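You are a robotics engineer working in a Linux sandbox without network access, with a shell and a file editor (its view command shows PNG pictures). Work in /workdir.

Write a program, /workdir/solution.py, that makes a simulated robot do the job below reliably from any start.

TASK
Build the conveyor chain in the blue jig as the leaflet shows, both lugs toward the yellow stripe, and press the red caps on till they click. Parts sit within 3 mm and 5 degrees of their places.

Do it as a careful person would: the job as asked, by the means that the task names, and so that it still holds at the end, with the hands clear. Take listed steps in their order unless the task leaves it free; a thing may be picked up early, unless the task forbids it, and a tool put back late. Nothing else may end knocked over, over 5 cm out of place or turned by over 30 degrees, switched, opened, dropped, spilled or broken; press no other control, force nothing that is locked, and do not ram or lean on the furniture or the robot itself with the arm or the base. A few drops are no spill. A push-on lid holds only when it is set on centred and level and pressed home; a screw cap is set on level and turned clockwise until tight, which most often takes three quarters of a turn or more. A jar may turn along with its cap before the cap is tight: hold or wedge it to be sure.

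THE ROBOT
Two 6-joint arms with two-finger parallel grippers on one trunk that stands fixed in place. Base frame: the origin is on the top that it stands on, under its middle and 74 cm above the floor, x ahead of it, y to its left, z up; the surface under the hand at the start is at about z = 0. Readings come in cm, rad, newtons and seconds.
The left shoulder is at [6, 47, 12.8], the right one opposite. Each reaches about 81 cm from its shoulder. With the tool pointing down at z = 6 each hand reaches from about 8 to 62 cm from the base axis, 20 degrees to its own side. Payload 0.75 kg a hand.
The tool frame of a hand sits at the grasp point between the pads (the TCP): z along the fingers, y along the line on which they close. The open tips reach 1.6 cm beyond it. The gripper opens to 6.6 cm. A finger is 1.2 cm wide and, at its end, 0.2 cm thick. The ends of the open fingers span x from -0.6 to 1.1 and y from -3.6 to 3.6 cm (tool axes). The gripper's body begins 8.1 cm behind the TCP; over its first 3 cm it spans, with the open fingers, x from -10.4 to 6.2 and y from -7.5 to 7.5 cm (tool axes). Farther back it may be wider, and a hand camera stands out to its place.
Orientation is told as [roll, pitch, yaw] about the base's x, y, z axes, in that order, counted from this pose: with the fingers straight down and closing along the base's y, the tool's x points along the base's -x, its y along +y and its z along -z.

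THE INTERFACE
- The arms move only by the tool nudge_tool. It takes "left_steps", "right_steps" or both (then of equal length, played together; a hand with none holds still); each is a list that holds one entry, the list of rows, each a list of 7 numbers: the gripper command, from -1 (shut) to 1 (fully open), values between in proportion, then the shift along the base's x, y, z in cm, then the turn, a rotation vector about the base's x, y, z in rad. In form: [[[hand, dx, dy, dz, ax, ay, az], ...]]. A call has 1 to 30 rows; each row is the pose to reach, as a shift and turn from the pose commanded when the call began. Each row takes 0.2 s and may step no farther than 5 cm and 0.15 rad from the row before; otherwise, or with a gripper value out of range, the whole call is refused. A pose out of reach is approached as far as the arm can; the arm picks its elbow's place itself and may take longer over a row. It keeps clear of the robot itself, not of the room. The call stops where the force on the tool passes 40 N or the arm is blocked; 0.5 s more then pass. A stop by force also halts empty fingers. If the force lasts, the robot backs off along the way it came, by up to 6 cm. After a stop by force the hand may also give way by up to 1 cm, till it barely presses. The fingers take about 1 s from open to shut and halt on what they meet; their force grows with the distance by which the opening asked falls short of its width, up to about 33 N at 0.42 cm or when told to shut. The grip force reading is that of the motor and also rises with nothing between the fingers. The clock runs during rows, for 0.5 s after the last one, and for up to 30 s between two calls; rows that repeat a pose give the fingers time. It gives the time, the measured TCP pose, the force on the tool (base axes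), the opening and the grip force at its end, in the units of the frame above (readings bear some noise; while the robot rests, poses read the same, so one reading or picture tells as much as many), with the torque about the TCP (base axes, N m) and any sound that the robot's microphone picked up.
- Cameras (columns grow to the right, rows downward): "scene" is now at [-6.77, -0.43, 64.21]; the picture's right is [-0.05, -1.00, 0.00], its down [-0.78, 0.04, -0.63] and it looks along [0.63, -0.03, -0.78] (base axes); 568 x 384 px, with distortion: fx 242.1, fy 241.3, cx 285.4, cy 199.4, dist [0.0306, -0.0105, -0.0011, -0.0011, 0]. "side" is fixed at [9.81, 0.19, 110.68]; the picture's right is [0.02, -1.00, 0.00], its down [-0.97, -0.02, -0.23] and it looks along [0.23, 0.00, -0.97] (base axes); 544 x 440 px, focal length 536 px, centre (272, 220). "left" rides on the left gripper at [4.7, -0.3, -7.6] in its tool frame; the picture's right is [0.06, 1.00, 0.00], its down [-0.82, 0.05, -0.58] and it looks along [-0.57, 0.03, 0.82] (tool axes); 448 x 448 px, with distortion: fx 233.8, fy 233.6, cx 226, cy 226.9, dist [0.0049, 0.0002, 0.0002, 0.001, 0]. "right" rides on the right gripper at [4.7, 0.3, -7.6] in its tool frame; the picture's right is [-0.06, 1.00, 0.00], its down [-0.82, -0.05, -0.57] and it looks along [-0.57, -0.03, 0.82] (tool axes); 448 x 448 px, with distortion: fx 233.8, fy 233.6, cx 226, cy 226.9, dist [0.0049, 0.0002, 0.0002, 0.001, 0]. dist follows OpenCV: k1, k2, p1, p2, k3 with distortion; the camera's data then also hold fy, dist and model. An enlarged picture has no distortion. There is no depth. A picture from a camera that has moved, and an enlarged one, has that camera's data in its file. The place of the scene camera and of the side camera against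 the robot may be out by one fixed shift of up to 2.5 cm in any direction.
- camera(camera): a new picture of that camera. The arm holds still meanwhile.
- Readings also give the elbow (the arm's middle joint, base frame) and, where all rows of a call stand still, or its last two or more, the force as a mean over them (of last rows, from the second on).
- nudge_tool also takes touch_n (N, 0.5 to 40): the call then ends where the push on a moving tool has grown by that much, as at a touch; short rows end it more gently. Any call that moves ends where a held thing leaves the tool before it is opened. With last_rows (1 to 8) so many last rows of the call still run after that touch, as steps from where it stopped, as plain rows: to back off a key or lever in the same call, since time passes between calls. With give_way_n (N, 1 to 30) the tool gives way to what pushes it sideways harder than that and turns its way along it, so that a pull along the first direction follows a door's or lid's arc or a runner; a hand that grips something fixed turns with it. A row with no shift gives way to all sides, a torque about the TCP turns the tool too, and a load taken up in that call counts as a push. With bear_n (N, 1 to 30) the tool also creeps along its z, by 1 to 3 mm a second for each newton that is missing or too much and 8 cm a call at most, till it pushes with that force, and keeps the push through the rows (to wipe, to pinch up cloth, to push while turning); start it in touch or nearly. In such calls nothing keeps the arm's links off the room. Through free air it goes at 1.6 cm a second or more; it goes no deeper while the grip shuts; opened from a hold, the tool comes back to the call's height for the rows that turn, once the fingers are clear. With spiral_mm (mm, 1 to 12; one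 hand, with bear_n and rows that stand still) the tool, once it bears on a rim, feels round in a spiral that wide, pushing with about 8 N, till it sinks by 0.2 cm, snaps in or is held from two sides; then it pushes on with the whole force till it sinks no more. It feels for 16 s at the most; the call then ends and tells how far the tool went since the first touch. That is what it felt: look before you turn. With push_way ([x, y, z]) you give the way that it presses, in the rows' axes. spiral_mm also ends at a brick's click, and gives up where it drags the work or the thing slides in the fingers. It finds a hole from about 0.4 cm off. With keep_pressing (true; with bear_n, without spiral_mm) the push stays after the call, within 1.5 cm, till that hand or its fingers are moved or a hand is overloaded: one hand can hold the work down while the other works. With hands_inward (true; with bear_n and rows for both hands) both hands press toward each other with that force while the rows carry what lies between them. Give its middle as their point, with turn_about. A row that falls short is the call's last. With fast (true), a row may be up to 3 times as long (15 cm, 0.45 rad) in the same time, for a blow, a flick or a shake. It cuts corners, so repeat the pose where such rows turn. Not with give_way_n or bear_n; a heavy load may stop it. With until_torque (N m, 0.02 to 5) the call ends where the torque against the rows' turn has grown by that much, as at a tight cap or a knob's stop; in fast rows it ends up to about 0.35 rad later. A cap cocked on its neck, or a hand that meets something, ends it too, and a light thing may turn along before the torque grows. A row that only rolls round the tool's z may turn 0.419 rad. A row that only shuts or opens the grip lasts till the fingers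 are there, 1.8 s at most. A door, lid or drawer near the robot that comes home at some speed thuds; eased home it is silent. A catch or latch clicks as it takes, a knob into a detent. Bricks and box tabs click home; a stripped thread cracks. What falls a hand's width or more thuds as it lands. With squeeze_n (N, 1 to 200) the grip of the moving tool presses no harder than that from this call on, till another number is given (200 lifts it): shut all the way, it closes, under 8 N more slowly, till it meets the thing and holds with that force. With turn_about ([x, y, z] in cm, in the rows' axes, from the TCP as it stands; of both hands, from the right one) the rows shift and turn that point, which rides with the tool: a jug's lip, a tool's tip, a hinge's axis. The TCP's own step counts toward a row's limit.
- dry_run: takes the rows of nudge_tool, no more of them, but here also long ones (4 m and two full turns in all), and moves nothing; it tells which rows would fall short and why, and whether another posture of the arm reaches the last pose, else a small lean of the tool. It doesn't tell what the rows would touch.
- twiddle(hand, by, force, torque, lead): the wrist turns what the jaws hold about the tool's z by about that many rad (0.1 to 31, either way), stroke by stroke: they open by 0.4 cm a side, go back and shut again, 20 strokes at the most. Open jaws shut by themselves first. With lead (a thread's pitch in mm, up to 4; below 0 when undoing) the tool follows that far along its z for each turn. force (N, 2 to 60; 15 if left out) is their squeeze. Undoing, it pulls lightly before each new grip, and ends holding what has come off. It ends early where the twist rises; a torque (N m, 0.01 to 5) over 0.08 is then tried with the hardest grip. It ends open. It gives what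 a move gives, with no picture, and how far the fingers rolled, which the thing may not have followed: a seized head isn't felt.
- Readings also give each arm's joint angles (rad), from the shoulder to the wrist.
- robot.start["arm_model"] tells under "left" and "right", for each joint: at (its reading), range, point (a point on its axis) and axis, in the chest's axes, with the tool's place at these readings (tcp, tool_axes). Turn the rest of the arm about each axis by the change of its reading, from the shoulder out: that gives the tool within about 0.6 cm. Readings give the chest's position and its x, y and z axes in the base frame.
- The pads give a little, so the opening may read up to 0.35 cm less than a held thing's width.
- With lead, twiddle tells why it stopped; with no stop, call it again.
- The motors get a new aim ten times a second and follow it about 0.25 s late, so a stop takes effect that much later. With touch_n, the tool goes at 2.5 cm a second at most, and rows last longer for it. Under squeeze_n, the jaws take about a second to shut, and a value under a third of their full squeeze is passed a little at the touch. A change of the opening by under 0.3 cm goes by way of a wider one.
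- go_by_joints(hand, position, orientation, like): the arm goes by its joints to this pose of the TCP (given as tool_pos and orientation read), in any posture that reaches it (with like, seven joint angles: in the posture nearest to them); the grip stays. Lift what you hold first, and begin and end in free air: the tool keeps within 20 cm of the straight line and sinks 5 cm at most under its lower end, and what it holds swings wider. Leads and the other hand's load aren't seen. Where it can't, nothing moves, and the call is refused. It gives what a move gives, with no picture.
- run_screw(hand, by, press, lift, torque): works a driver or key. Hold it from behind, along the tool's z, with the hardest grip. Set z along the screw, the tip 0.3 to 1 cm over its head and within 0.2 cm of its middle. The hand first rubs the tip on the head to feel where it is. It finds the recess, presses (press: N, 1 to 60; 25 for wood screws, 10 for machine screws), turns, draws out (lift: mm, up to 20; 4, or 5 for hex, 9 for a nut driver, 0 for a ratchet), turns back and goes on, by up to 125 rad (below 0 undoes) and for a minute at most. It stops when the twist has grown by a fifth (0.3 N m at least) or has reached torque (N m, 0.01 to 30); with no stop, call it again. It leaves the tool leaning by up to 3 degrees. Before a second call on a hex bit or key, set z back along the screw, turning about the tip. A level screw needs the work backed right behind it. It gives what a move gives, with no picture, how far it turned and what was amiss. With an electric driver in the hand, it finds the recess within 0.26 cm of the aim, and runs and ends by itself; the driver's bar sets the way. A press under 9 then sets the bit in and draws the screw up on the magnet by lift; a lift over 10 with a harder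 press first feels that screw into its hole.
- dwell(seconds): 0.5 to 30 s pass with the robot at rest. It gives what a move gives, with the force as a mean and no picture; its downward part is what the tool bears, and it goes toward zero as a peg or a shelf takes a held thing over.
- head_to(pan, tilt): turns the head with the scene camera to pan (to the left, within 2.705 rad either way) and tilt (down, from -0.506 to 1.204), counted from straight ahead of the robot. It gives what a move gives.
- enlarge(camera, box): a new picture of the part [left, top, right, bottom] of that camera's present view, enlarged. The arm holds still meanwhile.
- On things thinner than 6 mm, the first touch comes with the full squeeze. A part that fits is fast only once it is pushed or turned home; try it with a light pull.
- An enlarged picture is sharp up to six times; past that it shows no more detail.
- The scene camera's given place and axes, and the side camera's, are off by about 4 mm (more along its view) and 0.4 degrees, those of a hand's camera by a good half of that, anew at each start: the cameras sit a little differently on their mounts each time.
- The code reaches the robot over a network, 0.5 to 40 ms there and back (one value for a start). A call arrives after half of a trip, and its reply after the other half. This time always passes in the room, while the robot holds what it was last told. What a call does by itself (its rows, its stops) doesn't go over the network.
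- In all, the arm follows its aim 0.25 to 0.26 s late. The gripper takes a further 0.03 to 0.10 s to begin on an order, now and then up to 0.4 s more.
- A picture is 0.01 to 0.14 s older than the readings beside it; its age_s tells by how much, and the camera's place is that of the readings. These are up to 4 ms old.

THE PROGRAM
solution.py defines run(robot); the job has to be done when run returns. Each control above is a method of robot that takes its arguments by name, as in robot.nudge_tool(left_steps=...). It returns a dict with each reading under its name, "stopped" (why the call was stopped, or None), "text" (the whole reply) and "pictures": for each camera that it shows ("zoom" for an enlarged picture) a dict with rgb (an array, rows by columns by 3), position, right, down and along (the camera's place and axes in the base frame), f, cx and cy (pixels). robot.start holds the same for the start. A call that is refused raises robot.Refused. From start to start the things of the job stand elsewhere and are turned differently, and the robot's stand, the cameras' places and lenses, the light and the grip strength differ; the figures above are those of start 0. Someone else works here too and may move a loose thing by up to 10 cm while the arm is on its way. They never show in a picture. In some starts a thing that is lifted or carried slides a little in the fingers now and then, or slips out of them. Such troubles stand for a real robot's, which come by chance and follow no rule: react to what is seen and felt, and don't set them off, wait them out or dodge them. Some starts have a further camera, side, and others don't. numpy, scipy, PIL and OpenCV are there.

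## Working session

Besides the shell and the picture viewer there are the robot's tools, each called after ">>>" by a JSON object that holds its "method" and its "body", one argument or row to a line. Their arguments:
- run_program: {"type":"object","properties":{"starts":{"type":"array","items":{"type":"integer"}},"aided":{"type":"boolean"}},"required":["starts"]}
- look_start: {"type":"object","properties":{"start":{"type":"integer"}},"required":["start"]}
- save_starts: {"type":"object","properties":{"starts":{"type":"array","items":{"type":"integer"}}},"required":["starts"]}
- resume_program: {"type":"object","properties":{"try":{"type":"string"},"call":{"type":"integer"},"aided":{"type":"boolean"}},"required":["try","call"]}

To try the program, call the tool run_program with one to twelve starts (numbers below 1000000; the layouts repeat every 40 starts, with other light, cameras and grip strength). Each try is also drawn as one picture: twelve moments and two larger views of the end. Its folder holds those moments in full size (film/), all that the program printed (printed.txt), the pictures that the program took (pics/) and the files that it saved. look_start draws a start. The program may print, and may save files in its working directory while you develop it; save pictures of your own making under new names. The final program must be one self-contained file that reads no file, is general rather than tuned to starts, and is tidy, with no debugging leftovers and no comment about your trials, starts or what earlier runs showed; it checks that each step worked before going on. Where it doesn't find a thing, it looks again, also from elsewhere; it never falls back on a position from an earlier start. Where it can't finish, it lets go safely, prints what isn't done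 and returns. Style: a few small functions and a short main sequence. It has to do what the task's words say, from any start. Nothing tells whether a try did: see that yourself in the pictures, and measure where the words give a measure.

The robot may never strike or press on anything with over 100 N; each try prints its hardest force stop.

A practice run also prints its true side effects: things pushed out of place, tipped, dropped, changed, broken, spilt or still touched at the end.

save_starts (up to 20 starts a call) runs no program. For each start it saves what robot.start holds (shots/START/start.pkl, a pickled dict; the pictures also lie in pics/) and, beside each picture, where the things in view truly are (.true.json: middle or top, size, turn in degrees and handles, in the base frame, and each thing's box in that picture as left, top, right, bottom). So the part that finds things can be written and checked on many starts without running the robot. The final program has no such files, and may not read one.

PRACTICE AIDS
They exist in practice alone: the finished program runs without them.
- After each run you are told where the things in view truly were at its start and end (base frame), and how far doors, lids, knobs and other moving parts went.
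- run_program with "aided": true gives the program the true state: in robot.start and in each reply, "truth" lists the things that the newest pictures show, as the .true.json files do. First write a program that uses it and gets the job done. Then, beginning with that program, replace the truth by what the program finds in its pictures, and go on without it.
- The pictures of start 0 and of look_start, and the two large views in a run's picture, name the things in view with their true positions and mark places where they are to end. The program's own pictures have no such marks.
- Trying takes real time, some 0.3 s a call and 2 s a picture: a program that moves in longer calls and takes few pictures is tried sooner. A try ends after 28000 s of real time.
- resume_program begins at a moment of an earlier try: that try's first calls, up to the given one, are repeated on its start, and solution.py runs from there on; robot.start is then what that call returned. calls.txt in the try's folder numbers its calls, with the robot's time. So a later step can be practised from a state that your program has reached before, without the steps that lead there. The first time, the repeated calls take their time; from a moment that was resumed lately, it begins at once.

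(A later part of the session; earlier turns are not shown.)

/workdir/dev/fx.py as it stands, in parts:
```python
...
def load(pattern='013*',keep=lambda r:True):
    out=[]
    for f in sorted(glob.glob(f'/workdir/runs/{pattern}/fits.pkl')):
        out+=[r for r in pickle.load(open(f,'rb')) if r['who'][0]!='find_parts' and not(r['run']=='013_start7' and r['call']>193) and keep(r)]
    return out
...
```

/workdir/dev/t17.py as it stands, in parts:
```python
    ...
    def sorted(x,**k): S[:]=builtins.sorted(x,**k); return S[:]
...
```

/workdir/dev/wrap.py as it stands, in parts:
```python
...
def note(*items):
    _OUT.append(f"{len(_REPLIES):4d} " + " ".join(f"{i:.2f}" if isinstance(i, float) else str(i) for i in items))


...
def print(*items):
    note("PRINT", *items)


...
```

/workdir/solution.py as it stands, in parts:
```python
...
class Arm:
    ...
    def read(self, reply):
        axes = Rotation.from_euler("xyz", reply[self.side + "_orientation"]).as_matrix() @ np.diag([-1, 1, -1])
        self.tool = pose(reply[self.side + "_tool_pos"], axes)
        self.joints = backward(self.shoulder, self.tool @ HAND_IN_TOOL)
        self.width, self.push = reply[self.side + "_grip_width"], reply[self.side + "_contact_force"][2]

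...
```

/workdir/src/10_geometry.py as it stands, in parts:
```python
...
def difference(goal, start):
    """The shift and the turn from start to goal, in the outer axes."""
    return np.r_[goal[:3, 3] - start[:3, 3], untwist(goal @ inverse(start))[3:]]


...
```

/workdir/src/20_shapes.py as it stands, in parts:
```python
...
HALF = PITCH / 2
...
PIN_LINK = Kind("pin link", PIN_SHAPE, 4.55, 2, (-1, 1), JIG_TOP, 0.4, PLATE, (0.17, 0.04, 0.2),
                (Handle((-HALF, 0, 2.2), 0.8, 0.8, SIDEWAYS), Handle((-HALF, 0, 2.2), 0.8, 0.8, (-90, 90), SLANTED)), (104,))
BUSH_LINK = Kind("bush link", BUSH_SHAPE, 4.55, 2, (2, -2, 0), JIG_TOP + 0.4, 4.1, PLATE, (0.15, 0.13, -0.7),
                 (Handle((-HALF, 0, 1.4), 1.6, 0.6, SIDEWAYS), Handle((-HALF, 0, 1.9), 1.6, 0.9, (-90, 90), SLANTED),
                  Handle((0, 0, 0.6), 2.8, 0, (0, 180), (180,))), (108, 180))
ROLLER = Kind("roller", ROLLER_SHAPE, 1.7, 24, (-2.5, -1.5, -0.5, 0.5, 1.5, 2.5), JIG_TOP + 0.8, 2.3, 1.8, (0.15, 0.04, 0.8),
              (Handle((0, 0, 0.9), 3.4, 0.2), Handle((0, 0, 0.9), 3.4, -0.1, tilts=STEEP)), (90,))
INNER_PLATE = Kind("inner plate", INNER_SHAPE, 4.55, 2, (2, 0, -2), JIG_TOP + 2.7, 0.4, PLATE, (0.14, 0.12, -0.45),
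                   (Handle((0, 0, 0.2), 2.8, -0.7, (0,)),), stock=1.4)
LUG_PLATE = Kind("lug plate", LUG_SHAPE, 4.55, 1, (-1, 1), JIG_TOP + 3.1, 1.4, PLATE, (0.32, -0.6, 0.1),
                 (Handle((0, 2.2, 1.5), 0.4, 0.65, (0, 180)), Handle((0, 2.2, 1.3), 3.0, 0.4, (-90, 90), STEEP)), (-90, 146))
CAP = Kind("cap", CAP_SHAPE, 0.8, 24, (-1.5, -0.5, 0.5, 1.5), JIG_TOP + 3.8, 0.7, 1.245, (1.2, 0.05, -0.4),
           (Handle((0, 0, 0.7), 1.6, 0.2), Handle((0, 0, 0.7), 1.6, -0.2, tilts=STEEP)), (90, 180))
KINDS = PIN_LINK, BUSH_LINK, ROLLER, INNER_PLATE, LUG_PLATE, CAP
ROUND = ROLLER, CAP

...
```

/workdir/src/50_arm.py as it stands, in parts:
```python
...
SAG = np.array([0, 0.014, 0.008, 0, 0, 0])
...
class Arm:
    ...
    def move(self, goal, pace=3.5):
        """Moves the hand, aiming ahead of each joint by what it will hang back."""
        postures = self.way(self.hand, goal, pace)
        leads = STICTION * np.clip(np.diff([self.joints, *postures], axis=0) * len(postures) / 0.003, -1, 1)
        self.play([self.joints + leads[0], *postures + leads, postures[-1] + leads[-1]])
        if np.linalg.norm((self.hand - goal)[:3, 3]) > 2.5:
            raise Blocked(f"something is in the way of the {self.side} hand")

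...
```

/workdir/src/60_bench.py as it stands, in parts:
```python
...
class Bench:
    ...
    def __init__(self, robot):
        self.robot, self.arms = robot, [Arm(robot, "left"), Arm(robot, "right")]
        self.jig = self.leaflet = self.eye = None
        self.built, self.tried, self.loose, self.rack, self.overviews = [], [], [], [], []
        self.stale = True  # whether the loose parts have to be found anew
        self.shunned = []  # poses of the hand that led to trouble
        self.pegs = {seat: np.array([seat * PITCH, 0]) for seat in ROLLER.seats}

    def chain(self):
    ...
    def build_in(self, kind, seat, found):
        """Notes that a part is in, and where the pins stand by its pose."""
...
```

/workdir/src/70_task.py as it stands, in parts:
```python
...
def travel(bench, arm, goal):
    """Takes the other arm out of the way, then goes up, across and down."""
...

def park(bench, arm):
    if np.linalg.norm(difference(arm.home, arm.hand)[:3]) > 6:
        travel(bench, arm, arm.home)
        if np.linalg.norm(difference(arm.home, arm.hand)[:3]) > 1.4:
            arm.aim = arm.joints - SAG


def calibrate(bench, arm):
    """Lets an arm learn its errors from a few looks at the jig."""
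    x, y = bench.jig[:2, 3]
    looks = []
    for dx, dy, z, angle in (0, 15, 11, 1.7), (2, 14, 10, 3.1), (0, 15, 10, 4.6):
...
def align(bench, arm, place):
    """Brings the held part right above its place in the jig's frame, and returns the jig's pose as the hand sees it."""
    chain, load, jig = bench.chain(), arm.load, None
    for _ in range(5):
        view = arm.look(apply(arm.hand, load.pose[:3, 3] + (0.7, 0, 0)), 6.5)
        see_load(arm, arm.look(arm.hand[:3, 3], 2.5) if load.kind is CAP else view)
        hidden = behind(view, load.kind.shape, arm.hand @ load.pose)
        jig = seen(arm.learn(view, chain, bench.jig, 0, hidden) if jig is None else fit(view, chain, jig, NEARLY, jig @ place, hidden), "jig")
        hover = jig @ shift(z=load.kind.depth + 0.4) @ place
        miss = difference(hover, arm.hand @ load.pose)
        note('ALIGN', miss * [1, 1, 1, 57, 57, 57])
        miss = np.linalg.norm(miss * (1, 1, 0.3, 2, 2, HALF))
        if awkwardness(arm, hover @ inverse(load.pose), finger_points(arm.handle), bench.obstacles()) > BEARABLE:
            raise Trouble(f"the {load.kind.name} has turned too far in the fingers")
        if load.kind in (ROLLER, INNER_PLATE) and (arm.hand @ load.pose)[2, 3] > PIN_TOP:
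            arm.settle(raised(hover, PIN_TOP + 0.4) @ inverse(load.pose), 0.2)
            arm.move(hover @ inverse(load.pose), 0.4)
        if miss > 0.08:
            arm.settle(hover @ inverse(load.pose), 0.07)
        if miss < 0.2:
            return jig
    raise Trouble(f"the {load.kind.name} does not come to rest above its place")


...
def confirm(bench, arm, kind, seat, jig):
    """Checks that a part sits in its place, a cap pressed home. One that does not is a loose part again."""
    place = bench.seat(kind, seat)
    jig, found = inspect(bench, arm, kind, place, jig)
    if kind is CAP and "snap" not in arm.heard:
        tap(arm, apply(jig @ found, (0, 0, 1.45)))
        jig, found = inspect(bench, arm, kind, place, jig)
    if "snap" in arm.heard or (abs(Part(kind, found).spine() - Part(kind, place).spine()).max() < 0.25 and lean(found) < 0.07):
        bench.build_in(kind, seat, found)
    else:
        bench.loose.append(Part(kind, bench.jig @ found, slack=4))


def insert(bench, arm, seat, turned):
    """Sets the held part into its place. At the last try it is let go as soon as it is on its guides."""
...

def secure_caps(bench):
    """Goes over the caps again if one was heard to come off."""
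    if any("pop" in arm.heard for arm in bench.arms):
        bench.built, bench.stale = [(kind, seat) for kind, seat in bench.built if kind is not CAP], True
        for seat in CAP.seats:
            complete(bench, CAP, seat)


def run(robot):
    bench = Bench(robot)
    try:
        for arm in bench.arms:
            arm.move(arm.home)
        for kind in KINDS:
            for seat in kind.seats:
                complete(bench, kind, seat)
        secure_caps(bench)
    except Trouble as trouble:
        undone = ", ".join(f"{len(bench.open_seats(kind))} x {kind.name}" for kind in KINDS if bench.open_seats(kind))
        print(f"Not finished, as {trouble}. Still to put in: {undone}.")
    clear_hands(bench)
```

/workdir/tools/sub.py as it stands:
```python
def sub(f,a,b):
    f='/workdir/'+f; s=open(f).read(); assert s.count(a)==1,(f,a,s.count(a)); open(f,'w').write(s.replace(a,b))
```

```bash
cd /workdir && cat src/10_geometry.py; sed -n '1,140p' src/20_shapes.py
```

```text
"""Builds the conveyor chain in the blue jig.

The scene camera finds the jig and the parts. Each part is then picked and set down under the
hand's own camera, by fitting the known shapes to the edges in its pictures. Lengths are in cm
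and angles in rad. A pose is a 4 x 4 matrix; the table top is at z = 0.
"""
from contextlib import suppress
from dataclasses import dataclass
from itertools import product

import cv2
import numpy as np
from scipy.spatial.transform import Rotation


class Trouble(Exception):
    """A step did not work."""


class Blocked(Trouble):
    """Something keeps a hand from its goal."""


# ---------------------------------------------------------------- geometry

def pose(position=(0, 0, 0), rotation=np.eye(3)):
    matrix = np.eye(4)
    matrix[:3, :3], matrix[:3, 3] = rotation, position
    return matrix


def shift(x=0.0, y=0.0, z=0.0):
    return pose((x, y, z))


def turn(axis, angle):
    i, j = {"x": (1, 2), "y": (2, 0), "z": (0, 1)}[axis]
    matrix = np.eye(4)
    matrix[i, i] = matrix[j, j] = np.cos(angle)
    matrix[j, i], matrix[i, j] = np.sin(angle), -np.sin(angle)
    return matrix


def inverse(frame):
    return pose(-frame[:3, :3].T @ frame[:3, 3], frame[:3, :3].T)


def apply(frame, points):
    return np.asarray(points) @ frame[:3, :3].T + frame[:3, 3]


def twist(vector):
    """The pose of six numbers: a shift and a rotation vector."""
    return pose(vector[:3], Rotation.from_rotvec(vector[3:]).as_matrix())


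def untwist(frame):
    return np.r_[frame[:3, 3], Rotation.from_matrix(frame[:3, :3]).as_rotvec()]


def difference(goal, start):
    """The shift and the turn from start to goal, in the outer axes."""
    return np.r_[goal[:3, 3] - start[:3, 3], untwist(goal @ inverse(start))[3:]]


def heading(frame):
    return np.arctan2(frame[1, 0], frame[0, 0])


def lean(frame):
    return np.arccos(np.clip(frame[2, 2], -1, 1))


def spread(*deviations):
    """A covariance from three deviations in cm and three in degrees."""
    return np.diag(np.r_[deviations[:3], np.radians(deviations[3:])] ** 2 + 1e-10)
# ---------------------------------------------------------------- shapes

PITCH = 6.3
HALF = PITCH / 2
PLATE = 0.4
JIG_TOP = 1.5
PIN_TOP = 6.0
SPACING = 0.2


def line(start, end):
    """Points along an edge, each with the edge's direction."""
    start, way = np.array(start, float), np.subtract(end, start)
    length = np.linalg.norm(way)
    count = max(2, round(length / SPACING))
    share = (np.arange(count)[:, None] + 0.5) / count
    return np.c_[start + share * way, np.tile(way / length, (count, 1))]


def circle(x, radius, z):
    count = 4 * max(5, round(np.pi * radius / SPACING / 2))
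    angle = 2 * np.pi * (np.arange(count) + 0.5) / count
    cos, sin = np.cos(angle), np.sin(angle)
    return np.c_[x + radius * cos, radius * sin, z + 0 * cos, -sin, cos, 0 * cos]


def oval(radius, z):
    ends = circle(0, radius, z)
    ends[:, 0] += HALF * np.sign(ends[:, 0])
    return np.vstack([ends] + [line((-HALF, y, z), (HALF, y, z)) for y in (-radius, radius)])


def rectangle(x0, x1, y0, y1, z):
    return np.vstack([line((x0, y, z), (x1, y, z)) for y in (y0, y1)]
                     + [line((x, y0, z), (x, y1, z)) for x in (x0, x1)])


class Shape:
    """The edges that a thing shows and the solids by which it hides others.

    A solid is an upright rounded box: x, y, half length, half width, rounding, bottom, top and
    the radius of the holes at its ends.
    """

    def __init__(self, edges, solids=()):
        self.edges, self.solids = np.vstack(edges), list(solids)

    def plus(self, other, place):
        """This shape together with another one that stands at a place, hardly turned."""
        edges = np.c_[apply(place, other.edges[:, :3]), other.edges[:, 3:] @ place[:3, :3].T]
        solids = [(*apply(place, (x, y, 0))[:2], *size, bottom + place[2, 3], top + place[2, 3], hole)
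                  for x, y, *size, bottom, top, hole in other.solids]
        return Shape([self.edges, edges], self.solids + solids)

    def outline(self, eye):
        """The edges and the sides of the round solids, as seen from the eye."""
        edges = [self.edges]
        for (x, y, length, _, radius, bottom, top, _), side in product(self.solids, (-1, 1)):
            if not length:
                angle = np.arctan2(eye[1] - y, eye[0] - x)
                angle += side * np.arccos(radius / max(radius, np.hypot(eye[0] - x, eye[1] - y)))
                foot = x + radius * np.cos(angle), y + radius * np.sin(angle)
                edges.append(line((*foot, bottom), (*foot, top)))
        return np.vstack(edges)

    def core(self):
        """Points well inside the solids."""
        return np.array([(x + u * (length + 0.6 * rounding), y + v * (width + 0.6 * rounding), z)
                         for x, y, length, width, rounding, bottom, top, _ in self.solids
                         for u, v, z in product(np.linspace(-1, 1, 3 + int(3 * length)), (-0.9, 0.9), np.linspace(bottom, top, 5)[1:-1])])

    def hides(self, points, eye, margin):
        """Which points the solids, grown by the margin, hide from the eye."""
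        hidden = np.zeros(len(points), bool)
        rays = (eye - points) / np.linalg.norm(eye - points, axis=1, keepdims=True)
        for x, y, length, width, rounding, bottom, top, hole in self.solids:
            start = points - (x, y, 0)
            levels = (np.array([[bottom - margin], [top + margin]]) - points[:, 2]) / rays[:, 2]
            near, far = np.clip(np.sort(levels, axis=0), 0, 12)
            nearest = np.clip(-(start * rays)[:, :2].sum(1) / (1 + 1e-9 - rays[:, 2] ** 2), near, far)
            track = start + rays * np.vstack([nearest, near + np.outer((0, 0.1, 0.3, 0.6, 1), far - near)])[..., None]
            out = np.abs(track[..., :2]) - (length, width)
            inside = np.linalg.norm(np.maximum(out, 0), axis=2) + np.minimum(out.max(2), 0) < rounding + margin
            if hole:
                inside &= np.linalg.norm(out, axis=2) > hole + np.maximum(track[..., 2] - top + 0.1, 0) - margin
            hidden |= inside.any(0) & (far > near)
        return hidden


def post(x, radius, bottom, top, hole=0.0):
    return x, 0, 0, 0, radius, bottom, top, hole


def slab(x, y, length, width, top):
    return x, y, length, width, 0, 0, top, 0


def link_shape(rings, posts=(), hole=0.0):
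    """A chain plate with the given rings (radius, z) and posts (radius, bottom, top) at both of its ends."""
    ends = (-HALF, HALF)
    return Shape([oval(1.385, PLATE - 0.015), oval(1.4, 0.05)] + [circle(x, *ring) for x in ends for ring in rings],
                 [(0, 0, HALF, 0, 1.385, 0.07, PLATE - 0.015, hole)] + [post(x, *size) for x in ends for size in posts])


def lug_plate_shape():
    plate = link_shape([(0.53, PLATE), (0.43, 0.3), (0.43, 0.1)], hole=0.43)
    edges = [plate.edges[(abs(plate.edges[:, 0]) > 1.5) | (plate.edges[:, 1] < 0)],
             rectangle(-1.5, 1.5, 2.02, 2.4, 2.7), line((-1.5, 2.4, 0), (1.5, 2.4, 0))]
    for x in (-1.5, 1.5):
        edges += [line((x, 2.02, PLATE), (x, 2.02, 2.7)), line((x, 2.4, 0), (x, 2.4, 2.7)),
                  line((x, 1.4, PLATE), (x, 2.02, PLATE))]
    return Shape(edges, plate.solids + [slab(0, 2.21, 1.5, 0.19, 2.7), slab(0, 1.7, 1.5, 0.4, PLATE)])


def jig_shape():
    rim, pads = JIG_TOP - 0.15, JIG_TOP + PLATE
    edges = [line((-20.45, -3.7, rim), (20.45, -3.7, rim)), rectangle(-18.04, 18.04, 2.7, 3.54, JIG_TOP + 0.04),
             rectangle(-1.6, 1.6, -2.14, 2.14, pads)]
    solids = [slab(0, 0, 20.45, 3.7, rim), slab(0, 0, 1.6, 2.14, pads)]
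    for end in (-1, 1):
        x = end * 2.5 * PITCH
        edges += [line((end * 20.45, -3.7, rim), (end * 20.45, 3.7, rim)), circle(end * 19.3, 0.75, JIG_TOP + 0.12),
                  rectangle(end * 10.97, end * 17.95, -2.14, 2.14, pads), circle(x, 0.28, 4.2), circle(x, 0.4, 4.0)]
        solids += [post(x, 0.4, pads, 4.0), slab(end * 14.46, 0, 3.49, 2.14, pads)]
        for side, (near, far) in product((-1, 1), ((1.7, 4.58), (8.05, 10.9))):
            edges.append(rectangle(end * near, end * far, side * 1.52, side * 2.14, pads))
            solids.append(slab(end * (near + far) / 2, side * 1.83, (far - near) / 2, 0.31, pads))
    return Shape(edges, solids)


def finger_shape(opening):
    """The outline of the two fingertips in the hand's frame."""
    edges = []
    for side in (-1, 1):
        y = side * opening / 2
        edges += [line((-0.52, y, 0), (0.52, y, 0)), line((-0.52, y, 0), (-0.92, y, 3.6)),
                  line((0.52, y + side * 0.15, 0), (1.22, y + side * 0.84, 2.6))]
    return Shape(edges)
```

```bash
cd /workdir && cat src/30_vision.py src/40_survey.py
```

```text
# ---------------------------------------------------------------- fitting shapes to pictures

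SURE = 0.5  # the share of its edges that a picture must show of a thing


class View:
    """A picture without distortion and the pose of the camera that took it."""

    def __init__(self, rgb, focal, centre, camera):
        self.rgb, self.focal, self.centre, self.camera = rgb, focal, np.asarray(centre), camera
        self.tone = np.log(cv2.GaussianBlur(rgb.astype(np.float32), (0, 0), 0.8) + 50)
        self.clear = np.pad(np.ones(np.subtract(rgb.shape[:2], 8), np.uint8), 4)
        self.fields = {}

    def pixels(self, points):
        seen = apply(inverse(self.camera), points)
        return self.focal * seen[..., :2] / np.maximum(seen[..., 2:], 0.01) + self.centre

    def shows(self, points):
        return sample(self.clear, self.pixels(points)[None])[0] > 0

    def mask(self, points):
        """Leaves out the part of the picture that the points span."""
        cv2.fillConvexPoly(self.clear, cv2.convexHull(np.round(self.pixels(points)).astype(np.int32)), 0)

    def unmasked(self):
        return View(self.rgb, self.focal, self.centre, self.camera)

    def field(self, step):
        """The edges' directions in the picture shrunk by step."""
        if step not in self.fields:
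            small = cv2.resize(self.tone, None, fx=1 / step, fy=1 / step, interpolation=cv2.INTER_AREA)
            self.fields[step] = directions(small, 0.004 * step)
        return self.fields[step]

    def crossings(self, pixels, normals, reach):
        """The offsets and the strengths (0 to 1) of the edges along each normal."""
        steps = np.arange(-reach - 2.0, reach + 3)
        track = pixels[:, None] + steps[:, None] * normals[:, None]
        along = (normals[:, ::-1] * (1, -1))[:, None]
        profile = sum(sample(self.tone, track + k * along, cv2.BORDER_REPLICATE) for k in (-2, 0, 2)) / 3
        slope = np.linalg.norm(profile[:, 2:] - profile[:, :-2], axis=2)
        before, here, after = slope[:, :-2], slope[:, 1:-1], slope[:, 2:]
        peak = (here > before) & (here >= after)
        fine = 0.5 * (before - after) / np.minimum(before - 2 * here + after, -1e-9)
        return steps[2:-2] + np.where(peak, fine, 0), peak * here ** 3 / (here ** 3 + 0.05 ** 3)


def sample(image, pixels, border=cv2.BORDER_CONSTANT):
    return cv2.remap(image, pixels.astype(np.float32), None, cv2.INTER_LINEAR, borderMode=border)


def directions(tone, faint):
    """The direction of the edge at each pixel as a doubled angle; it fades where the edge is faint."""
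    smooth = cv2.GaussianBlur(tone, (0, 0), 0.6)
    dx, dy = cv2.Sobel(smooth, -1, 1, 0) / 4, cv2.Sobel(smooth, -1, 0, 1) / 4
    xx, yy, xy = (dx * dx).sum(2), (dy * dy).sum(2), (dx * dy).sum(2)
    return np.dstack([xx - yy, 2 * xy]) / (xx + yy + faint)[..., None]


def doubled(normals):
    return np.c_[normals[:, 0] ** 2 - normals[:, 1] ** 2, 2 * normals.prod(1)].astype(np.float32)


def lens_of(picture):
    matrix = [[picture["f"], 0, picture["cx"] - 0.5], [0, picture.get("fy", picture["f"]), picture["cy"] - 0.5], [0, 0, 1]]
    return np.array(matrix), np.array(picture.get("dist", np.zeros(5)), float)


def camera_of(picture):
    axes = np.c_[picture["right"], picture["down"], picture["along"]]
    return pose(picture["position"], Rotation.from_matrix(axes).as_matrix())


@dataclass
class Fit:
    pose: np.ndarray
    support: float
    offset: np.ndarray
    covariance: np.ndarray


class Fitter:
    """Seeks a shape near a guess; the covariance tells how the guess may be off about the pivot."""

    def __init__(self, view, shape, guess, covariance, pivot=None, hidden=None):
        self.view, self.shape, self.hidden = view, shape, hidden
        self.pivot = guess if pivot is None else pivot
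        self.from_pivot = inverse(self.pivot) @ guess
        self.covariance, self.prior = covariance, np.linalg.inv(covariance)

    def pose(self, offset):
        return self.pivot @ twist(offset) @ self.from_pivot

    def visible(self, offset):
        place = self.pose(offset)
        eye = (inverse(place) @ self.view.camera)[:3, 3]
        edges = self.shape.outline(eye)
        edges = edges[self.view.shows(apply(place, edges[:, :3]))]
        edges = edges[~self.shape.hides(edges[:, :3], eye, -0.03)]
        if self.hidden and len(edges):
            edges = edges[~self.hidden(apply(place, edges[:, :3]))]
        return edges

    def project(self, edges, offset):
        """The edges' pixels and normals, and how the pixels change with the offset."""
        place = self.pose(offset)
        pixels = self.view.pixels(apply(place, edges[:, :3]))
        way = self.view.pixels(apply(place, edges[:, :3] + 0.01 * edges[:, 3:])) - pixels
        normals = way[:, ::-1] * (1, -1) / (np.linalg.norm(way, axis=1, keepdims=True) + 1e-9)
        moved = [self.view.pixels(apply(self.pose(offset + step), edges[:, :3])) for step in 1e-4 * np.eye(6)]
        return pixels, normals, (np.array(moved) - pixels) / 1e-4

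    def penalty(self, offsets):
        return 0.003 * ((offsets @ self.prior) * offsets).sum(-1)

    def search(self, edges):
        """A few distinct offsets that suit the picture, from a swarm that goes from coarse to fine."""
        random = np.random.default_rng(0)
        edges = edges[random.permutation(len(edges))[:300]]
        pixels, normals, change = self.project(edges, np.zeros(6))
        across = (change * normals).sum(2)
        metric = across @ across.T / len(edges)
        reach = np.sqrt(np.trace(metric @ self.covariance))
        best, scatter = np.zeros((1, 6)), 1.7 * self.covariance
        for step in [step for step in (12, 8, 5, 3) if step < reach / 2] + [2, 1.3]:
            swarm = best[random.integers(len(best), size=2500)]
            swarm = np.vstack([best, swarm + random.standard_normal(swarm.shape) @ np.linalg.cholesky(scatter).T])
            places = (pixels + 0.5 + np.tensordot(swarm, change, 1)) / step - 0.5
            score = np.tensordot(sample(self.view.field(step), places), doubled(normals), 2) / len(edges)
            ranked, best = swarm[np.argsort(self.penalty(swarm) - score)[:600]], []
            while len(ranked) and len(best) < 12:
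                best.append(ranked[0])
                apart = ranked - ranked[0]
                ranked = ranked[((apart @ metric) * apart).sum(1) > step ** 2]
            best, scatter = np.array(best), np.linalg.inv(self.prior + metric / (0.6 * step) ** 2)
        return best[:3]

    def refine(self, offset):
        """Draws the shape's edges onto the picture's nearest ones."""
        edges = self.visible(offset)
        if len(edges) < 20:
            return Fit(self.pose(offset), 0.0, offset, self.covariance)
        for blur in (2.5, 1.6, 1.1):
            pixels, normals, change = self.project(edges, offset)
            across, start = (change * normals).sum(2).T, offset
            places, strengths = self.view.crossings(pixels, normals, int(3 * blur) + 1)
            for _ in range(8):
                misses = places - (across @ (offset - start))[:, None]
                pulls = strengths * np.exp(-misses ** 2 / (2 * blur ** 2))
                total = pulls.sum(1)
                miss = (pulls * misses).sum(1) / (total + 1e-9)
                weight = total / (total + 0.3) * min(1, 150 / len(edges)) / blur ** 2
                information = (across.T * weight) @ across + self.prior
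                offset = offset + np.linalg.solve(information, across.T @ (weight * miss) - self.prior @ offset)
        return Fit(self.pose(offset), pulls.max(1).mean(), offset, np.linalg.inv(information))

    def solve(self):
        edges = self.visible(np.zeros(6))
        fits = [self.refine(offset) for offset in (self.search(edges) if len(edges) >= 20 else [np.zeros(6)])]
        return max(fits, key=lambda found: found.support - self.penalty(found.offset))


def fit(view, shape, guess, covariance, pivot=None, hidden=None):
    return Fitter(view, shape, guess, covariance, pivot, hidden).solve()
# ---------------------------------------------------------------- finding things on the table

CELL = 0.25
GRID = np.dstack(np.meshgrid(np.arange(-10, 78, CELL), np.arange(-66, 62, CELL), indexing="ij"))


def panorama(robot, pan=0.0):
    """A sharp view of the table, pieced together from enlarged pictures of the scene camera."""
    robot.head_to(pan=pan, tilt=1.1)
    whole = robot.camera(camera="scene")["pictures"]["scene"]
    focal, size = 960, (1640, 1060)
    sharp = np.array([[focal, 0, size[0] / 2], [0, focal, size[1] / 2], [0, 0, 1]])
    rough = sample(whole["rgb"], cv2.initUndistortRectifyMap(*lens_of(whole), None, sharp, size, cv2.CV_32FC2)[0])
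    rgb = rough.copy()
    for y, x in product((-0.34, 0, 0.34), (-0.55, 0, 0.55)):
        rays = np.array([[x - 0.29, y - 0.19, 1], [x + 0.29, y + 0.19, 1]])
        corners = cv2.projectPoints(rays, np.zeros(3), np.zeros(3), *lens_of(whole))[0]
        box = np.clip(corners, 0, whole["rgb"].shape[1::-1]).astype(int).ravel().tolist()
        tile = robot.enlarge(camera="scene", box=box)["pictures"]["zoom"]
        onto = (sharp @ np.linalg.inv(lens_of(tile)[0]))[:2]
        under = cv2.warpAffine(rough, onto, tile["rgb"].shape[1::-1], flags=cv2.WARP_INVERSE_MAP)
        matched = np.clip(tile["rgb"] * (under.mean((0, 1)) / tile["rgb"].mean((0, 1))), 0, 255)
        cv2.warpAffine(matched.astype(np.uint8), onto, size, rgb, borderMode=cv2.BORDER_TRANSPARENT)
    return View(rgb, focal, sharp[:2, 2], camera_of(whole))


def from_above(view, z):
    """The view laid out over the table's grid, true for things at the height z."""
    return sample(cv2.GaussianBlur(view.rgb, (0, 0), 1), view.pixels(np.insert(GRID, 2, z, axis=2)))


def tints_of(rgb):
    red, green, blue = np.log(rgb + 8.0).transpose(2, 0, 1)
    return np.dstack([red - green, blue - green, green])


def contrast(rgb):
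    """Each cell's tint against its surroundings."""
    return tints_of(rgb) - tints_of(cv2.medianBlur(rgb, 91))


def tinted(tints, tint, shading=0.1):
    """How well the tints agree with one tint, from 0 to 1."""
    slack = np.add((0.04, 0.1 + 0.1 * tint[0], shading + 0.3 * tint[0]), 0.3 * np.abs(tint))
    return np.exp(-0.5 * (((tints - tint) / slack) ** 2).sum(-1))


def peaks(scores, least, span):
    """The cells whose scores top all others in a square around them, the best first."""
    cells = np.argwhere((scores > least) & (scores == cv2.dilate(scores, np.ones((span, span)))))
    return sorted(map(tuple, cells), key=lambda cell: -scores[cell])


def find_jig(view):
    """The jig's pose, with y toward the yellow stripe."""
    red, green, blue = from_above(view, JIG_TOP).astype(float).transpose(2, 0, 1)
    mask = (blue > 1.25 * red + 5) & (blue > 1.12 * green)
    _, labels, stats, _ = cv2.connectedComponentsWithStats(mask.astype(np.uint8))
    for label in 1 + np.argsort(-stats[1:, cv2.CC_STAT_AREA])[:2]:
        cells = GRID[labels == label]
        along = np.linalg.svd(cells - cells.mean(0), full_matrices=False)[2][0]
        guess = shift(*cells.mean(0)) @ turn("z", np.arctan2(along[1], along[0]))
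        yellow = (GRID[np.minimum(red, green) > 1.3 * blue] - guess[:2, 3]) @ guess[:2, :2]
        if yellow[(abs(yellow) < (18, 4.2)).all(1), 1].sum() < 0:
            guess = guess @ turn("z", np.pi)
        rough = fit(view, JIG, guess, spread(1, 1.2, 1.8, 0.2, 0.2, 2))
        found = fit(view, JIG, rough.pose, spread(0.2, 0.2, 0.3, 0.05, 0.05, 0.3))
        if found.support > 0.55:
            return found.pose
    return None


def find_leaflet(view, jig):
    """The pose of the foot of the leaflet, which leans behind the jig."""
    behind = shift(jig[0, 3] + 18, jig[1, 3]) @ turn("z", -np.pi / 2)
    return fit(view, LEAFLET, behind, spread(3, 1, 0.1, 0.5, 0, 3)).pose


def likely_parts(view, kind):
    """Scored guesses where the view has the outline and the tint of a kind's top face."""
    rgb = from_above(view, kind.stock + kind.face)
    field = directions(np.log(rgb.astype(np.float32) + 50), 0.006)
    suited = cv2.dilate(tinted(contrast(rgb), kind.tint), None, iterations=2 * (kind is CAP))
    outline = kind.shape.edges[abs(kind.shape.edges[:, 2] - kind.face) < 0.03]
    angles = [0.0] if kind in ROUND else np.arange(0, 2 * np.pi / kind.turns, np.pi / 24)
    scores = []
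    for angle in angles:
        cells = np.round(apply(turn("z", angle), outline[:, :3])[:, :2] / CELL).astype(np.int32) + 20
        kernel, face = np.zeros((41, 41, 2), np.float32), np.zeros((41, 41), np.float32)
        np.add.at(kernel, tuple(cells.T), doubled(apply(turn("z", angle), outline[:, 3:])[:, :2] * (1, -1)))
        cv2.fillConvexPoly(face, cv2.convexHull(cells[:, ::-1].copy()), 1)
        edged = sum(cv2.filter2D(field[..., k], -1, kernel[..., k]) for k in (0, 1)) / len(outline)
        scores.append(edged * (0.25 + cv2.filter2D(suited, -1, face / face.sum())))
    best, turned = np.max(scores, axis=0), np.argmax(scores, axis=0)
    return [(best[cell], Part(kind, shift(*GRID[cell], kind.stock) @ turn("z", angles[turned[cell]]))) for cell in peaks(best, 0.22, 11)]


def apart(one, other):
    return np.linalg.norm(one.spine()[:, None, :2] - other.spine()[:, :2], axis=2).min()


def find_parts(view, wanted, known, hidden):
    """The upright parts of the wanted kinds in a view, leaving out the known ones and what is hidden."""
    def is_new(part):
        return all(apart(part, other) > 1.5 for other in known)

    wanted, known, found = list(wanted), list(known), []
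    guesses = [(score, part) for kind in KINDS for score, part in likely_parts(view, kind)
               if (view.shows(part.spine()) & ~hidden(part.spine())).mean() > 0.5]
    for top, first in sorted(guesses, key=lambda guess: -guess[0]):
        if wanted and is_new(first):
            rivals = [(score, part.kind, fit(view, part.kind.shape, part.pose @ turn("z", flip), part.leeway(), hidden=hidden))
                      for score, part in guesses if score > 0.5 * top and np.linalg.norm((part.pose - first.pose)[:2, 3]) < 2.5
                      for flip in ((0, np.pi) if part.kind is LUG_PLATE else (0,))]
            score, kind, best = max(rivals, key=lambda rival: rival[2].support + 0.2 * rival[0])
            if best.support > max(0.55, 0.95 - score) and is_new(Part(kind, best.pose)):
                known.append(Part(kind, best.pose))
                if kind in wanted:
                    wanted.remove(kind)
                    found.append(known[-1])
    return found


def find_traces(first, latest, kind, known, hidden):
    """The spots where the latest view shows something new or a kind's tint, other than the known parts."""
    before, now = (contrast(from_above(view, 1)) for view in (first, latest))
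    view, ground = latest.unmasked(), np.insert(GRID, 2, 1, axis=2)
    for part in known:
        view.mask(apply(part.pose, part.kind.shape.edges[:, :3]))
    clear = cv2.erode(sample(view.clear, view.pixels(ground)), np.ones((5, 5)))
    news = np.clip(np.linalg.norm([now, now - before], axis=3).min(0) - 0.1, 0, 0.4)
    traces = clear * (news + tinted(now, kind.tint) * (1 - 0.7 * tinted(before, kind.tint)))
    cells = peaks(cv2.GaussianBlur(traces, (0, 0), min(kind.radius, 2) * 0.7 / CELL), 0.13, 33)
    return [GRID[cell] for cell in cells if GRID[cell][0] > -4 and not hidden(ground[cell][None])[0]]


def find_lying(view, kind, places, hidden, possible):
    """The part of a kind that a close view shows lying in any way near one of the places (pose, slack), if any."""
    def merit(found, slack):
        tint = sample(suited, view.pixels(Part(kind, found.pose).core())[None]).mean()
        return found.support + 0.5 * tint - 0.01 * slack - 0.015 * lean(found.pose)

    tints = tints_of(cv2.GaussianBlur(view.rgb, (0, 0), 1.5))
    tints -= np.median(tints[(tints[..., 1] < np.percentile(tints[..., 1], 25) + 0.25) & (view.clear > 0)], axis=0)
    own, table = tinted(tints, kind.tint, 0.5), tinted(tints, (0, 0, -0.1), 0.3)
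    suited, parts = own / (own + table + 0.05), []
    for (place, slack), roll in product(places, (0, *kind.rolls)):
        for angle in np.arange(1 if kind in ROUND and roll != 90 else 12) * np.pi / 6:
            guess = Part(kind, place @ turn("z", angle) @ lying(kind, turn("x", np.radians(roll))), slack)
            found = fit(view, kind.shape, guess.pose, guess.leeway(1.3, 10), pose(guess.pose[:3, 3]), hidden)
            parts.append((merit(found, slack), Part(kind, found.pose, slack)))
    return next(([part] for score, part in sorted(parts, key=lambda scored: -scored[0]) if score > 0.9 and possible(part)), [])
```

```bash
cd /workdir && cat tools/leaf.py; ls runs/023_start124/film; grep -n "leaflet" dev/wrap.py; ls runs/023_start124/pics | grep scene | grep png | tr '\n' ' '
```

```text
"""leaf.py GLOB: shift of the leaflet (px) between the first scene picture and the last film frame"""
import sys,glob,cv2,numpy as np
out=[]
for d in sorted(glob.glob('/workdir/runs/'+sys.argv[1])):
    F=sorted(glob.glob(d+'/film/*.png')); S=glob.glob(d+'/pics/00[3-9]_scene.png')
    if not S: continue
    a,b=cv2.imread(S[0],0),cv2.imread(F[-1],0); best=(0,)
    for k in np.arange(.9,1.25,.01):
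        t=cv2.resize(a,None,fx=k,fy=k); x0,y0=int(230*k),int(20*k); T=t[y0:int(80*k),x0:int(340*k)]
        r=cv2.matchTemplate(b[:160],T,cv2.TM_CCOEFF_NORMED); j,i=np.unravel_index(r.argmax(),r.shape)
        if r.max()>best[0]: best=(r.max(),i-x0,j-y0,t,k)
    s,i,j,t,k=best; x0,y0=int(245*k),int(265*k); r=cv2.matchTemplate(b,t[y0:int(345*k),x0:int(325*k)],cv2.TM_CCOEFF_NORMED); J,I=np.unravel_index(r.argmax(),r.shape)
    out.append(f"{d.split('/')[-1].replace('_start','/')}:{i-I+x0},{j-J+y0}"+('' if s>.7 else f'?{s:.1f}'))
print(' '.join(out))
00_0s.png
01_51s.png
02_96s.png
03_163s.png
04_255s.png
05_394s.png
06_577s.png
07_624s.png
08_758s.png
09_934s.png
10_1149s.png
11_1280s.png
79:        if _BENCH and _BENCH[0].leaflet is not None:
81:            sys.stdout.write(f"leaflet {(difference(find_leaflet(next(b.scene_views()), b.jig), b.leaflet) * [1, 1, 1, 57, 57, 57])[[0, 1, 5]].round(1)} snaps {sum('snap' in l for l in _OUT)} pops {sum('pop' in l for l in _OUT)} ")
000_scene.png 005_scene.png 332_scene.png 431_scene.png 442_scene.png 453_scene.png 503_scene.png 871_scene.png 
```

```bash
cd /workdir && python - <<'E'
import cv2,numpy as np
a=cv2.imread('runs/023_start124/film/01_51s.png'); b=cv2.imread('runs/023_start124/film/11_1280s.png')
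print(a.shape)
a=cv2.imread('runs/023_start124/pics/005_scene.png'); b=cv2.imread('runs/023_start124/pics/871_scene.png')
d=np.clip(abs(a.astype(int)-b)*3,0,255).astype(np.uint8)
cv2.imwrite('view/a.png',np.hstack([b,d]))
E
```

```text
(400, 640, 3)
```

View /workdir/view/a.png

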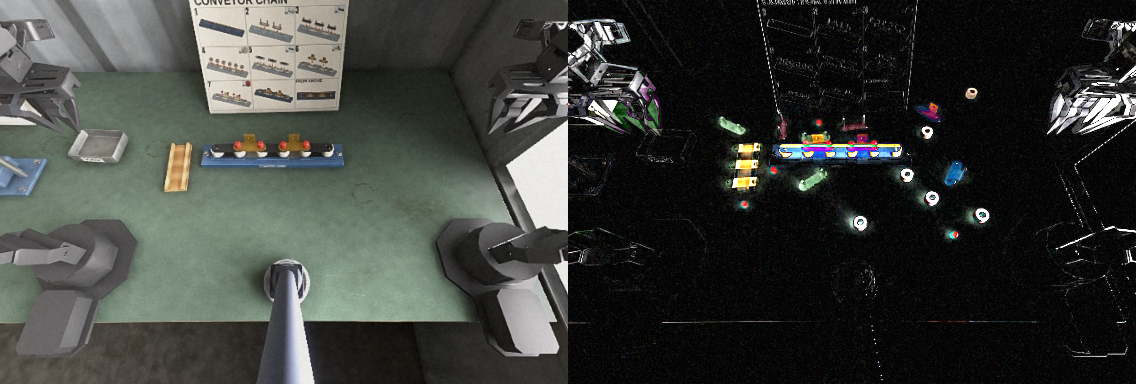

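```bash
cd /workdir && cat tools/build.py && python - <<'E'
import sys,re
sys.path.insert(0,'tools')
from sub import sub
sub('src/70_task.py', '''def park(bench, arm):
    if np.linalg.norm(difference(arm.home, arm.hand)[:3]) > 6:
        travel(bench, arm, arm.home)
        if np.linalg.norm(difference(arm.home, arm.hand)[:3]) > 1.4:
            arm.aim = arm.joints - SAG
''', '''def park(bench, arm):
    """Takes an arm to its home, where it is out of the way and out of the scene camera's view."""
    if np.linalg.norm((arm.hand - arm.home)[:3, 3]) < 6:
        return
    if bench.jig is None:
        arm.move(arm.home)
    else:
        travel(bench, arm, arm.home)
    if np.linalg.norm((arm.hand - arm.home)[:3, 3]) > 1.4:
        arm.aim = arm.joints - SAG
''')
sub('src/70_task.py', '''        for arm in bench.arms:
            arm.move(arm.home)
        for kind in KINDS:''', '''        for kind in KINDS:''')
sub('src/70_task.py', '''        miss = difference(hover, arm.hand @ load.pose)
        note('ALIGN', miss * [1, 1, 1, 57, 57, 57])
        miss = np.linalg.norm(miss * (1, 1, 0.3, 2, 2, HALF))
''', '''        note('ALIGN', difference(hover, arm.hand @ load.pose) * [1, 1, 1, 57, 57, 57])
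        miss = np.linalg.norm(difference(hover, arm.hand @ load.pose) * (1, 1, 0.3, 2, 2, HALF))
''')
sub('src/20_shapes.py', '''KINDS = PIN_LINK, BUSH_LINK, ROLLER, INNER_PLATE, LUG_PLATE, CAP
''', '''KINDS = PIN_LINK, BUSH_LINK, ROLLER, INNER_PLATE, LUG_PLATE, CAP  # in the leaflet's order
''')
E
head -c 600 runs/023_start124/calls.txt; grep -c -i "snap\|click" runs/023_start124/calls.txt; ls runs/023_start124; grep -h "snap" runs/023_start12*/out.txt | cut -c1-170 | head -8; grep -c " tap\| press" runs/02[0-3]_start*/out.txt | tr '\n' ' ' | sed 's/runs.//g; s/.out.txt//g; s/_start/\//g'; wc -l src/*
```

```text
import glob,sys
s='\n\n'.join(open(f).read() for f in sorted(glob.glob('/workdir/src/*.py')))
if 'final' not in sys.argv:
    s+=open('/workdir/dev/wrap.py').read()
    for extra in sys.argv[1:]: s+='\n'+open(extra).read()
open('/workdir/solution.py','w').write(s); compile(s,'solution.py','exec'); print(s.count('\n'),'lines')
1 1.9 s nudge_tool
2 5.1 s nudge_tool
3 6.2 s head_to
4 6.2 s camera
5 6.2 s enlarge
6 6.2 s enlarge
7 6.3 s enlarge
8 6.3 s enlarge
9 6.3 s enlarge
10 6.3 s enlarge
11 6.4 s enlarge
12 6.4 s enlarge
13 6.4 s enlarge
14 14.9 s nudge_tool
15 14.9 s enlarge
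16 18.4 s nudge_tool
17 19.9 s nudge_tool
18 19.9 s enlarge
19 23.5 s nudge_tool
20 25.0 s nudge_tool
21 25.0 s enlarge
22 29.1 s nudge_tool
23 32.7 s nudge_tool
24 32.7 s enlarge
25 36.1 s nudge_tool
26 37.6 s nudge_tool
27 37.6 s enlarge
28 41.2 s nudge_tool
29 42.8 s nudge_tool
30 42.8 s enlarge
31 50.5 s nudge_tool
32 52.0 s nudge_tool
330
calls.txt
film
film.png
log.pkl
out.txt
pics
printed.txt
solution.py
 881       l press 1422.10 [36.5   3.2   5.12]  w 1.60 F [3.7, -6.0, 10.7] heard: snap
 910       r press 1464.30 [36.48 -3.23  5.07]  w 1.58 F [2.4, 2.6, 11.1] heard: snap
 937       r press 1502.30 [36.51 -9.31  5.32]  w 1.56 F [1.1, 2.5, 12.6] heard: snap
 962       r press 1533.10 [ 36.52 -15.68   5.29]  w 1.58 F [0.5, 1.2, 9.2] heard: snap
 617       l press 1000.00 [31.28  9.05  5.12]  w 1.58 F [1.0, -4.1, 7.4] heard: snap
 650       r press 1050.50 [31.24  2.61  5.1 ]  w 1.58 F [0.9, 2.2, 16.1] heard: snap
 677       r press 1088.00 [31.34 -3.76  5.19]  w 1.58 F [5.6, 5.8, 11.9] heard: snap
 703       r press 1120.90 [31.4  -9.99  5.13]  w 1.58 F [-1.8, -2.6, 15.1] heard: snap
020/80:5 020/81:7 020/82:228 020/85:5 020/88:5 020/89:4 020/90:7 020/91:5 021/82:4 021/84:7 021/86:4 021/87:4 021/92:0 021/93:4 021/97:5 021/99:5 022/120:6 022/123:0 022/125:6 022/128:7 022/130:0 022/138:0 022/92:4 022/93:6 023/121:4 023/122:6 023/124:5 023/126:6 023/127:4 023/138:4    76 src/10_geometry.py
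  219 src/20_shapes.py
  165 src/30_vision.py
  152 src/40_survey.py
  204 src/50_arm.py
  147 src/60_bench.py
  163 src/65_plan.py
  343 src/70_task.py
 1469 total
```

```bash
cd /workdir && python - <<'E'
import sys,re
sys.path.insert(0,'tools')
from sub import sub
sub('src/70_task.py', '''        bench.build_in(kind, seat, found)
    else:''', '''        bench.build_in(kind, seat, found)
        bench.clicks += "snap" in arm.heard
    else:''')
sub('src/60_bench.py', '''        self.shunned = []  # poses of the hand that led to trouble
''', '''        self.shunned = []  # poses of the hand that led to trouble
        self.clicks = 0
''')
sub('src/70_task.py', '''        secure_caps(bench)
    except''', '''        secure_caps(bench)
        print(f"The chain is built; {bench.clicks} clicks of caps were heard.")
    except''')
sub('tools/build.py', '''if 'final' not in sys.argv:''', '''if 'final' in sys.argv:
    import re
    s=re.sub(r'(?m)^ *note\\(.*\\n','',s)
else:''')
E
python tools/build.py final && grep -n "note(" solution.py; python -m pyflakes solution.py 2>&1 | head; python - <<'E'
import ast,re,collections
s=open('/workdir/solution.py').read(); t=ast.parse(s)
names=collections.Counter(re.findall(r'[A-Za-z_]\w*',s))
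defs=[n.name for n in ast.walk(t) if isinstance(n,(ast.FunctionDef,ast.ClassDef))]+[n.id for n in ast.walk(t) if isinstance(n,ast.Name) and isinstance(n.ctx,ast.Store)]+[n.attr for n in ast.walk(t) if isinstance(n,ast.Attribute) and isinstance(n.ctx,ast.Store)]
loads=collections.Counter([n.id for n in ast.walk(t) if isinstance(n,ast.Name) and isinstance(n.ctx,ast.Load)]+[n.attr for n in ast.walk(t) if isinstance(n,ast.Attribute) and isinstance(n.ctx,ast.Load)])
print('unused',sorted({d for d in defs if not loads[d]}))
for f in ast.walk(t):
    if isinstance(f,ast.FunctionDef):
        st={n.id for n in ast.walk(f) if isinstance(n,ast.Name) and isinstance(n.ctx,ast.Store)}|{a.arg for a in f.args.args}
        ld={n.id for n in ast.walk(f) if isinstance(n,ast.Name) and isinstance(n.ctx,ast.Load)}
        if st-ld-{'_'}: print(f.name,st-ld-{'_'})
L=sorted(((f.end_lineno-f.lineno+1,f.name) for f in ast.walk(t) if isinstance(f,ast.FunctionDef)),reverse=True)
print(len(L),L[:6],max(map(len,s.split('\n'))))
E
grep -n "#" solution.py | cut -c1-170; tail -22 solution.py
```

```text
1476 lines
python3.13: No module named pyflakes
unused ['_', '__init__', 'run']
149 [(21, 'search'), (20, 'pick'), (20, 'insert'), (20, 'find_parts'), (20, 'align'), (19, 'take_stock')] 142
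24:# ---------------------------------------------------------------- geometry
79:# ---------------------------------------------------------------- shapes
238:    middle: tuple           # the point of the part between the fingers
240:    bottom: float           # the height to which the fingertips reach down
241:    angles: tuple = (90,)   # the hand's turns about it from which its camera sees the part
242:    tilts: tuple = UPRIGHT  # the hand's tilts against the part; above 0 they bring the camera over it
254:    turns: int          # in how many turns about the upright it looks the same
255:    seats: tuple        # its places along the jig, in pitches
256:    level: float        # the height of its underside there
257:    depth: float        # how far it slides down there, from the top of what guides it
258:    face: float         # the height of its flat top face
259:    tint: tuple         # that face against the table: log ratios of red, of blue and of brightness
260:    handles: tuple      # the first is for building it in, the others for when it has fallen over
261:    rolls: tuple = ()   # its turns about x, in degrees, in which it can lie fallen over
262:    stock: float = 0.0  # the height at which it is supplied
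278:KINDS = PIN_LINK, BUSH_LINK, ROLLER, INNER_PLATE, LUG_PLATE, CAP  # in the leaflet's order
286:    slack: float = 0.0  # the doubt about its tilt in degrees; none where it is known to stand upright and level
300:# ---------------------------------------------------------------- fitting shapes to pictures
302:SURE = 0.5  # the share of its edges that a picture must show of a thing
467:# ---------------------------------------------------------------- finding things on the table
621:# ---------------------------------------------------------------- the arms
623:# The hand's frame lies between the fingertips: z points to the wrist, x to the camera's side.
632:STIFFNESS = np.array([4000, 20000, 20000, 1200, 5000, 800])  # N cm / rad
827:# ---------------------------------------------------------------- what is known of the bench
868:        self.stale = True  # whether the loose parts have to be found anew
869:        self.shunned = []  # poses of the hand that led to trouble
977:# ---------------------------------------------------------------- choosing how to hold a part
980:BEARABLE = 25.0  # the greatest awkwardness that is put up with
990:    attitude: np.ndarray  # the hand's axes in the frame of the part
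991:    taken: float          # which of its like turns the part is taken to lie in
992:    turned: float         # by how much it ends turned on its place
1141:# ---------------------------------------------------------------- moving about
1207:# ---------------------------------------------------------------- handling the parts
1377:# ---------------------------------------------------------------- recovering from trouble


def secure_caps(bench):
    """Goes over the caps again if one was heard to come off."""
    if any("pop" in arm.heard for arm in bench.arms):
        bench.built, bench.stale = [(kind, seat) for kind, seat in bench.built if kind is not CAP], True
        for seat in CAP.seats:
            complete(bench, CAP, seat)


def run(robot):
    bench = Bench(robot)
    try:
        for kind in KINDS:
            for seat in kind.seats:
                complete(bench, kind, seat)
        secure_caps(bench)
        print(f"The chain is built; {bench.clicks} clicks of caps were heard.")
    except Trouble as trouble:
        undone = ", ".join(f"{len(bench.open_seats(kind))} x {kind.name}" for kind in KINDS if bench.open_seats(kind))
        print(f"Not finished, as {trouble}. Still to put in: {undone}.")
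    clear_hands(bench)
```

```bash
cd /workdir && cp -r src keep/src024 && cp solution.py keep/final024.py
```

```text
(no output)
```

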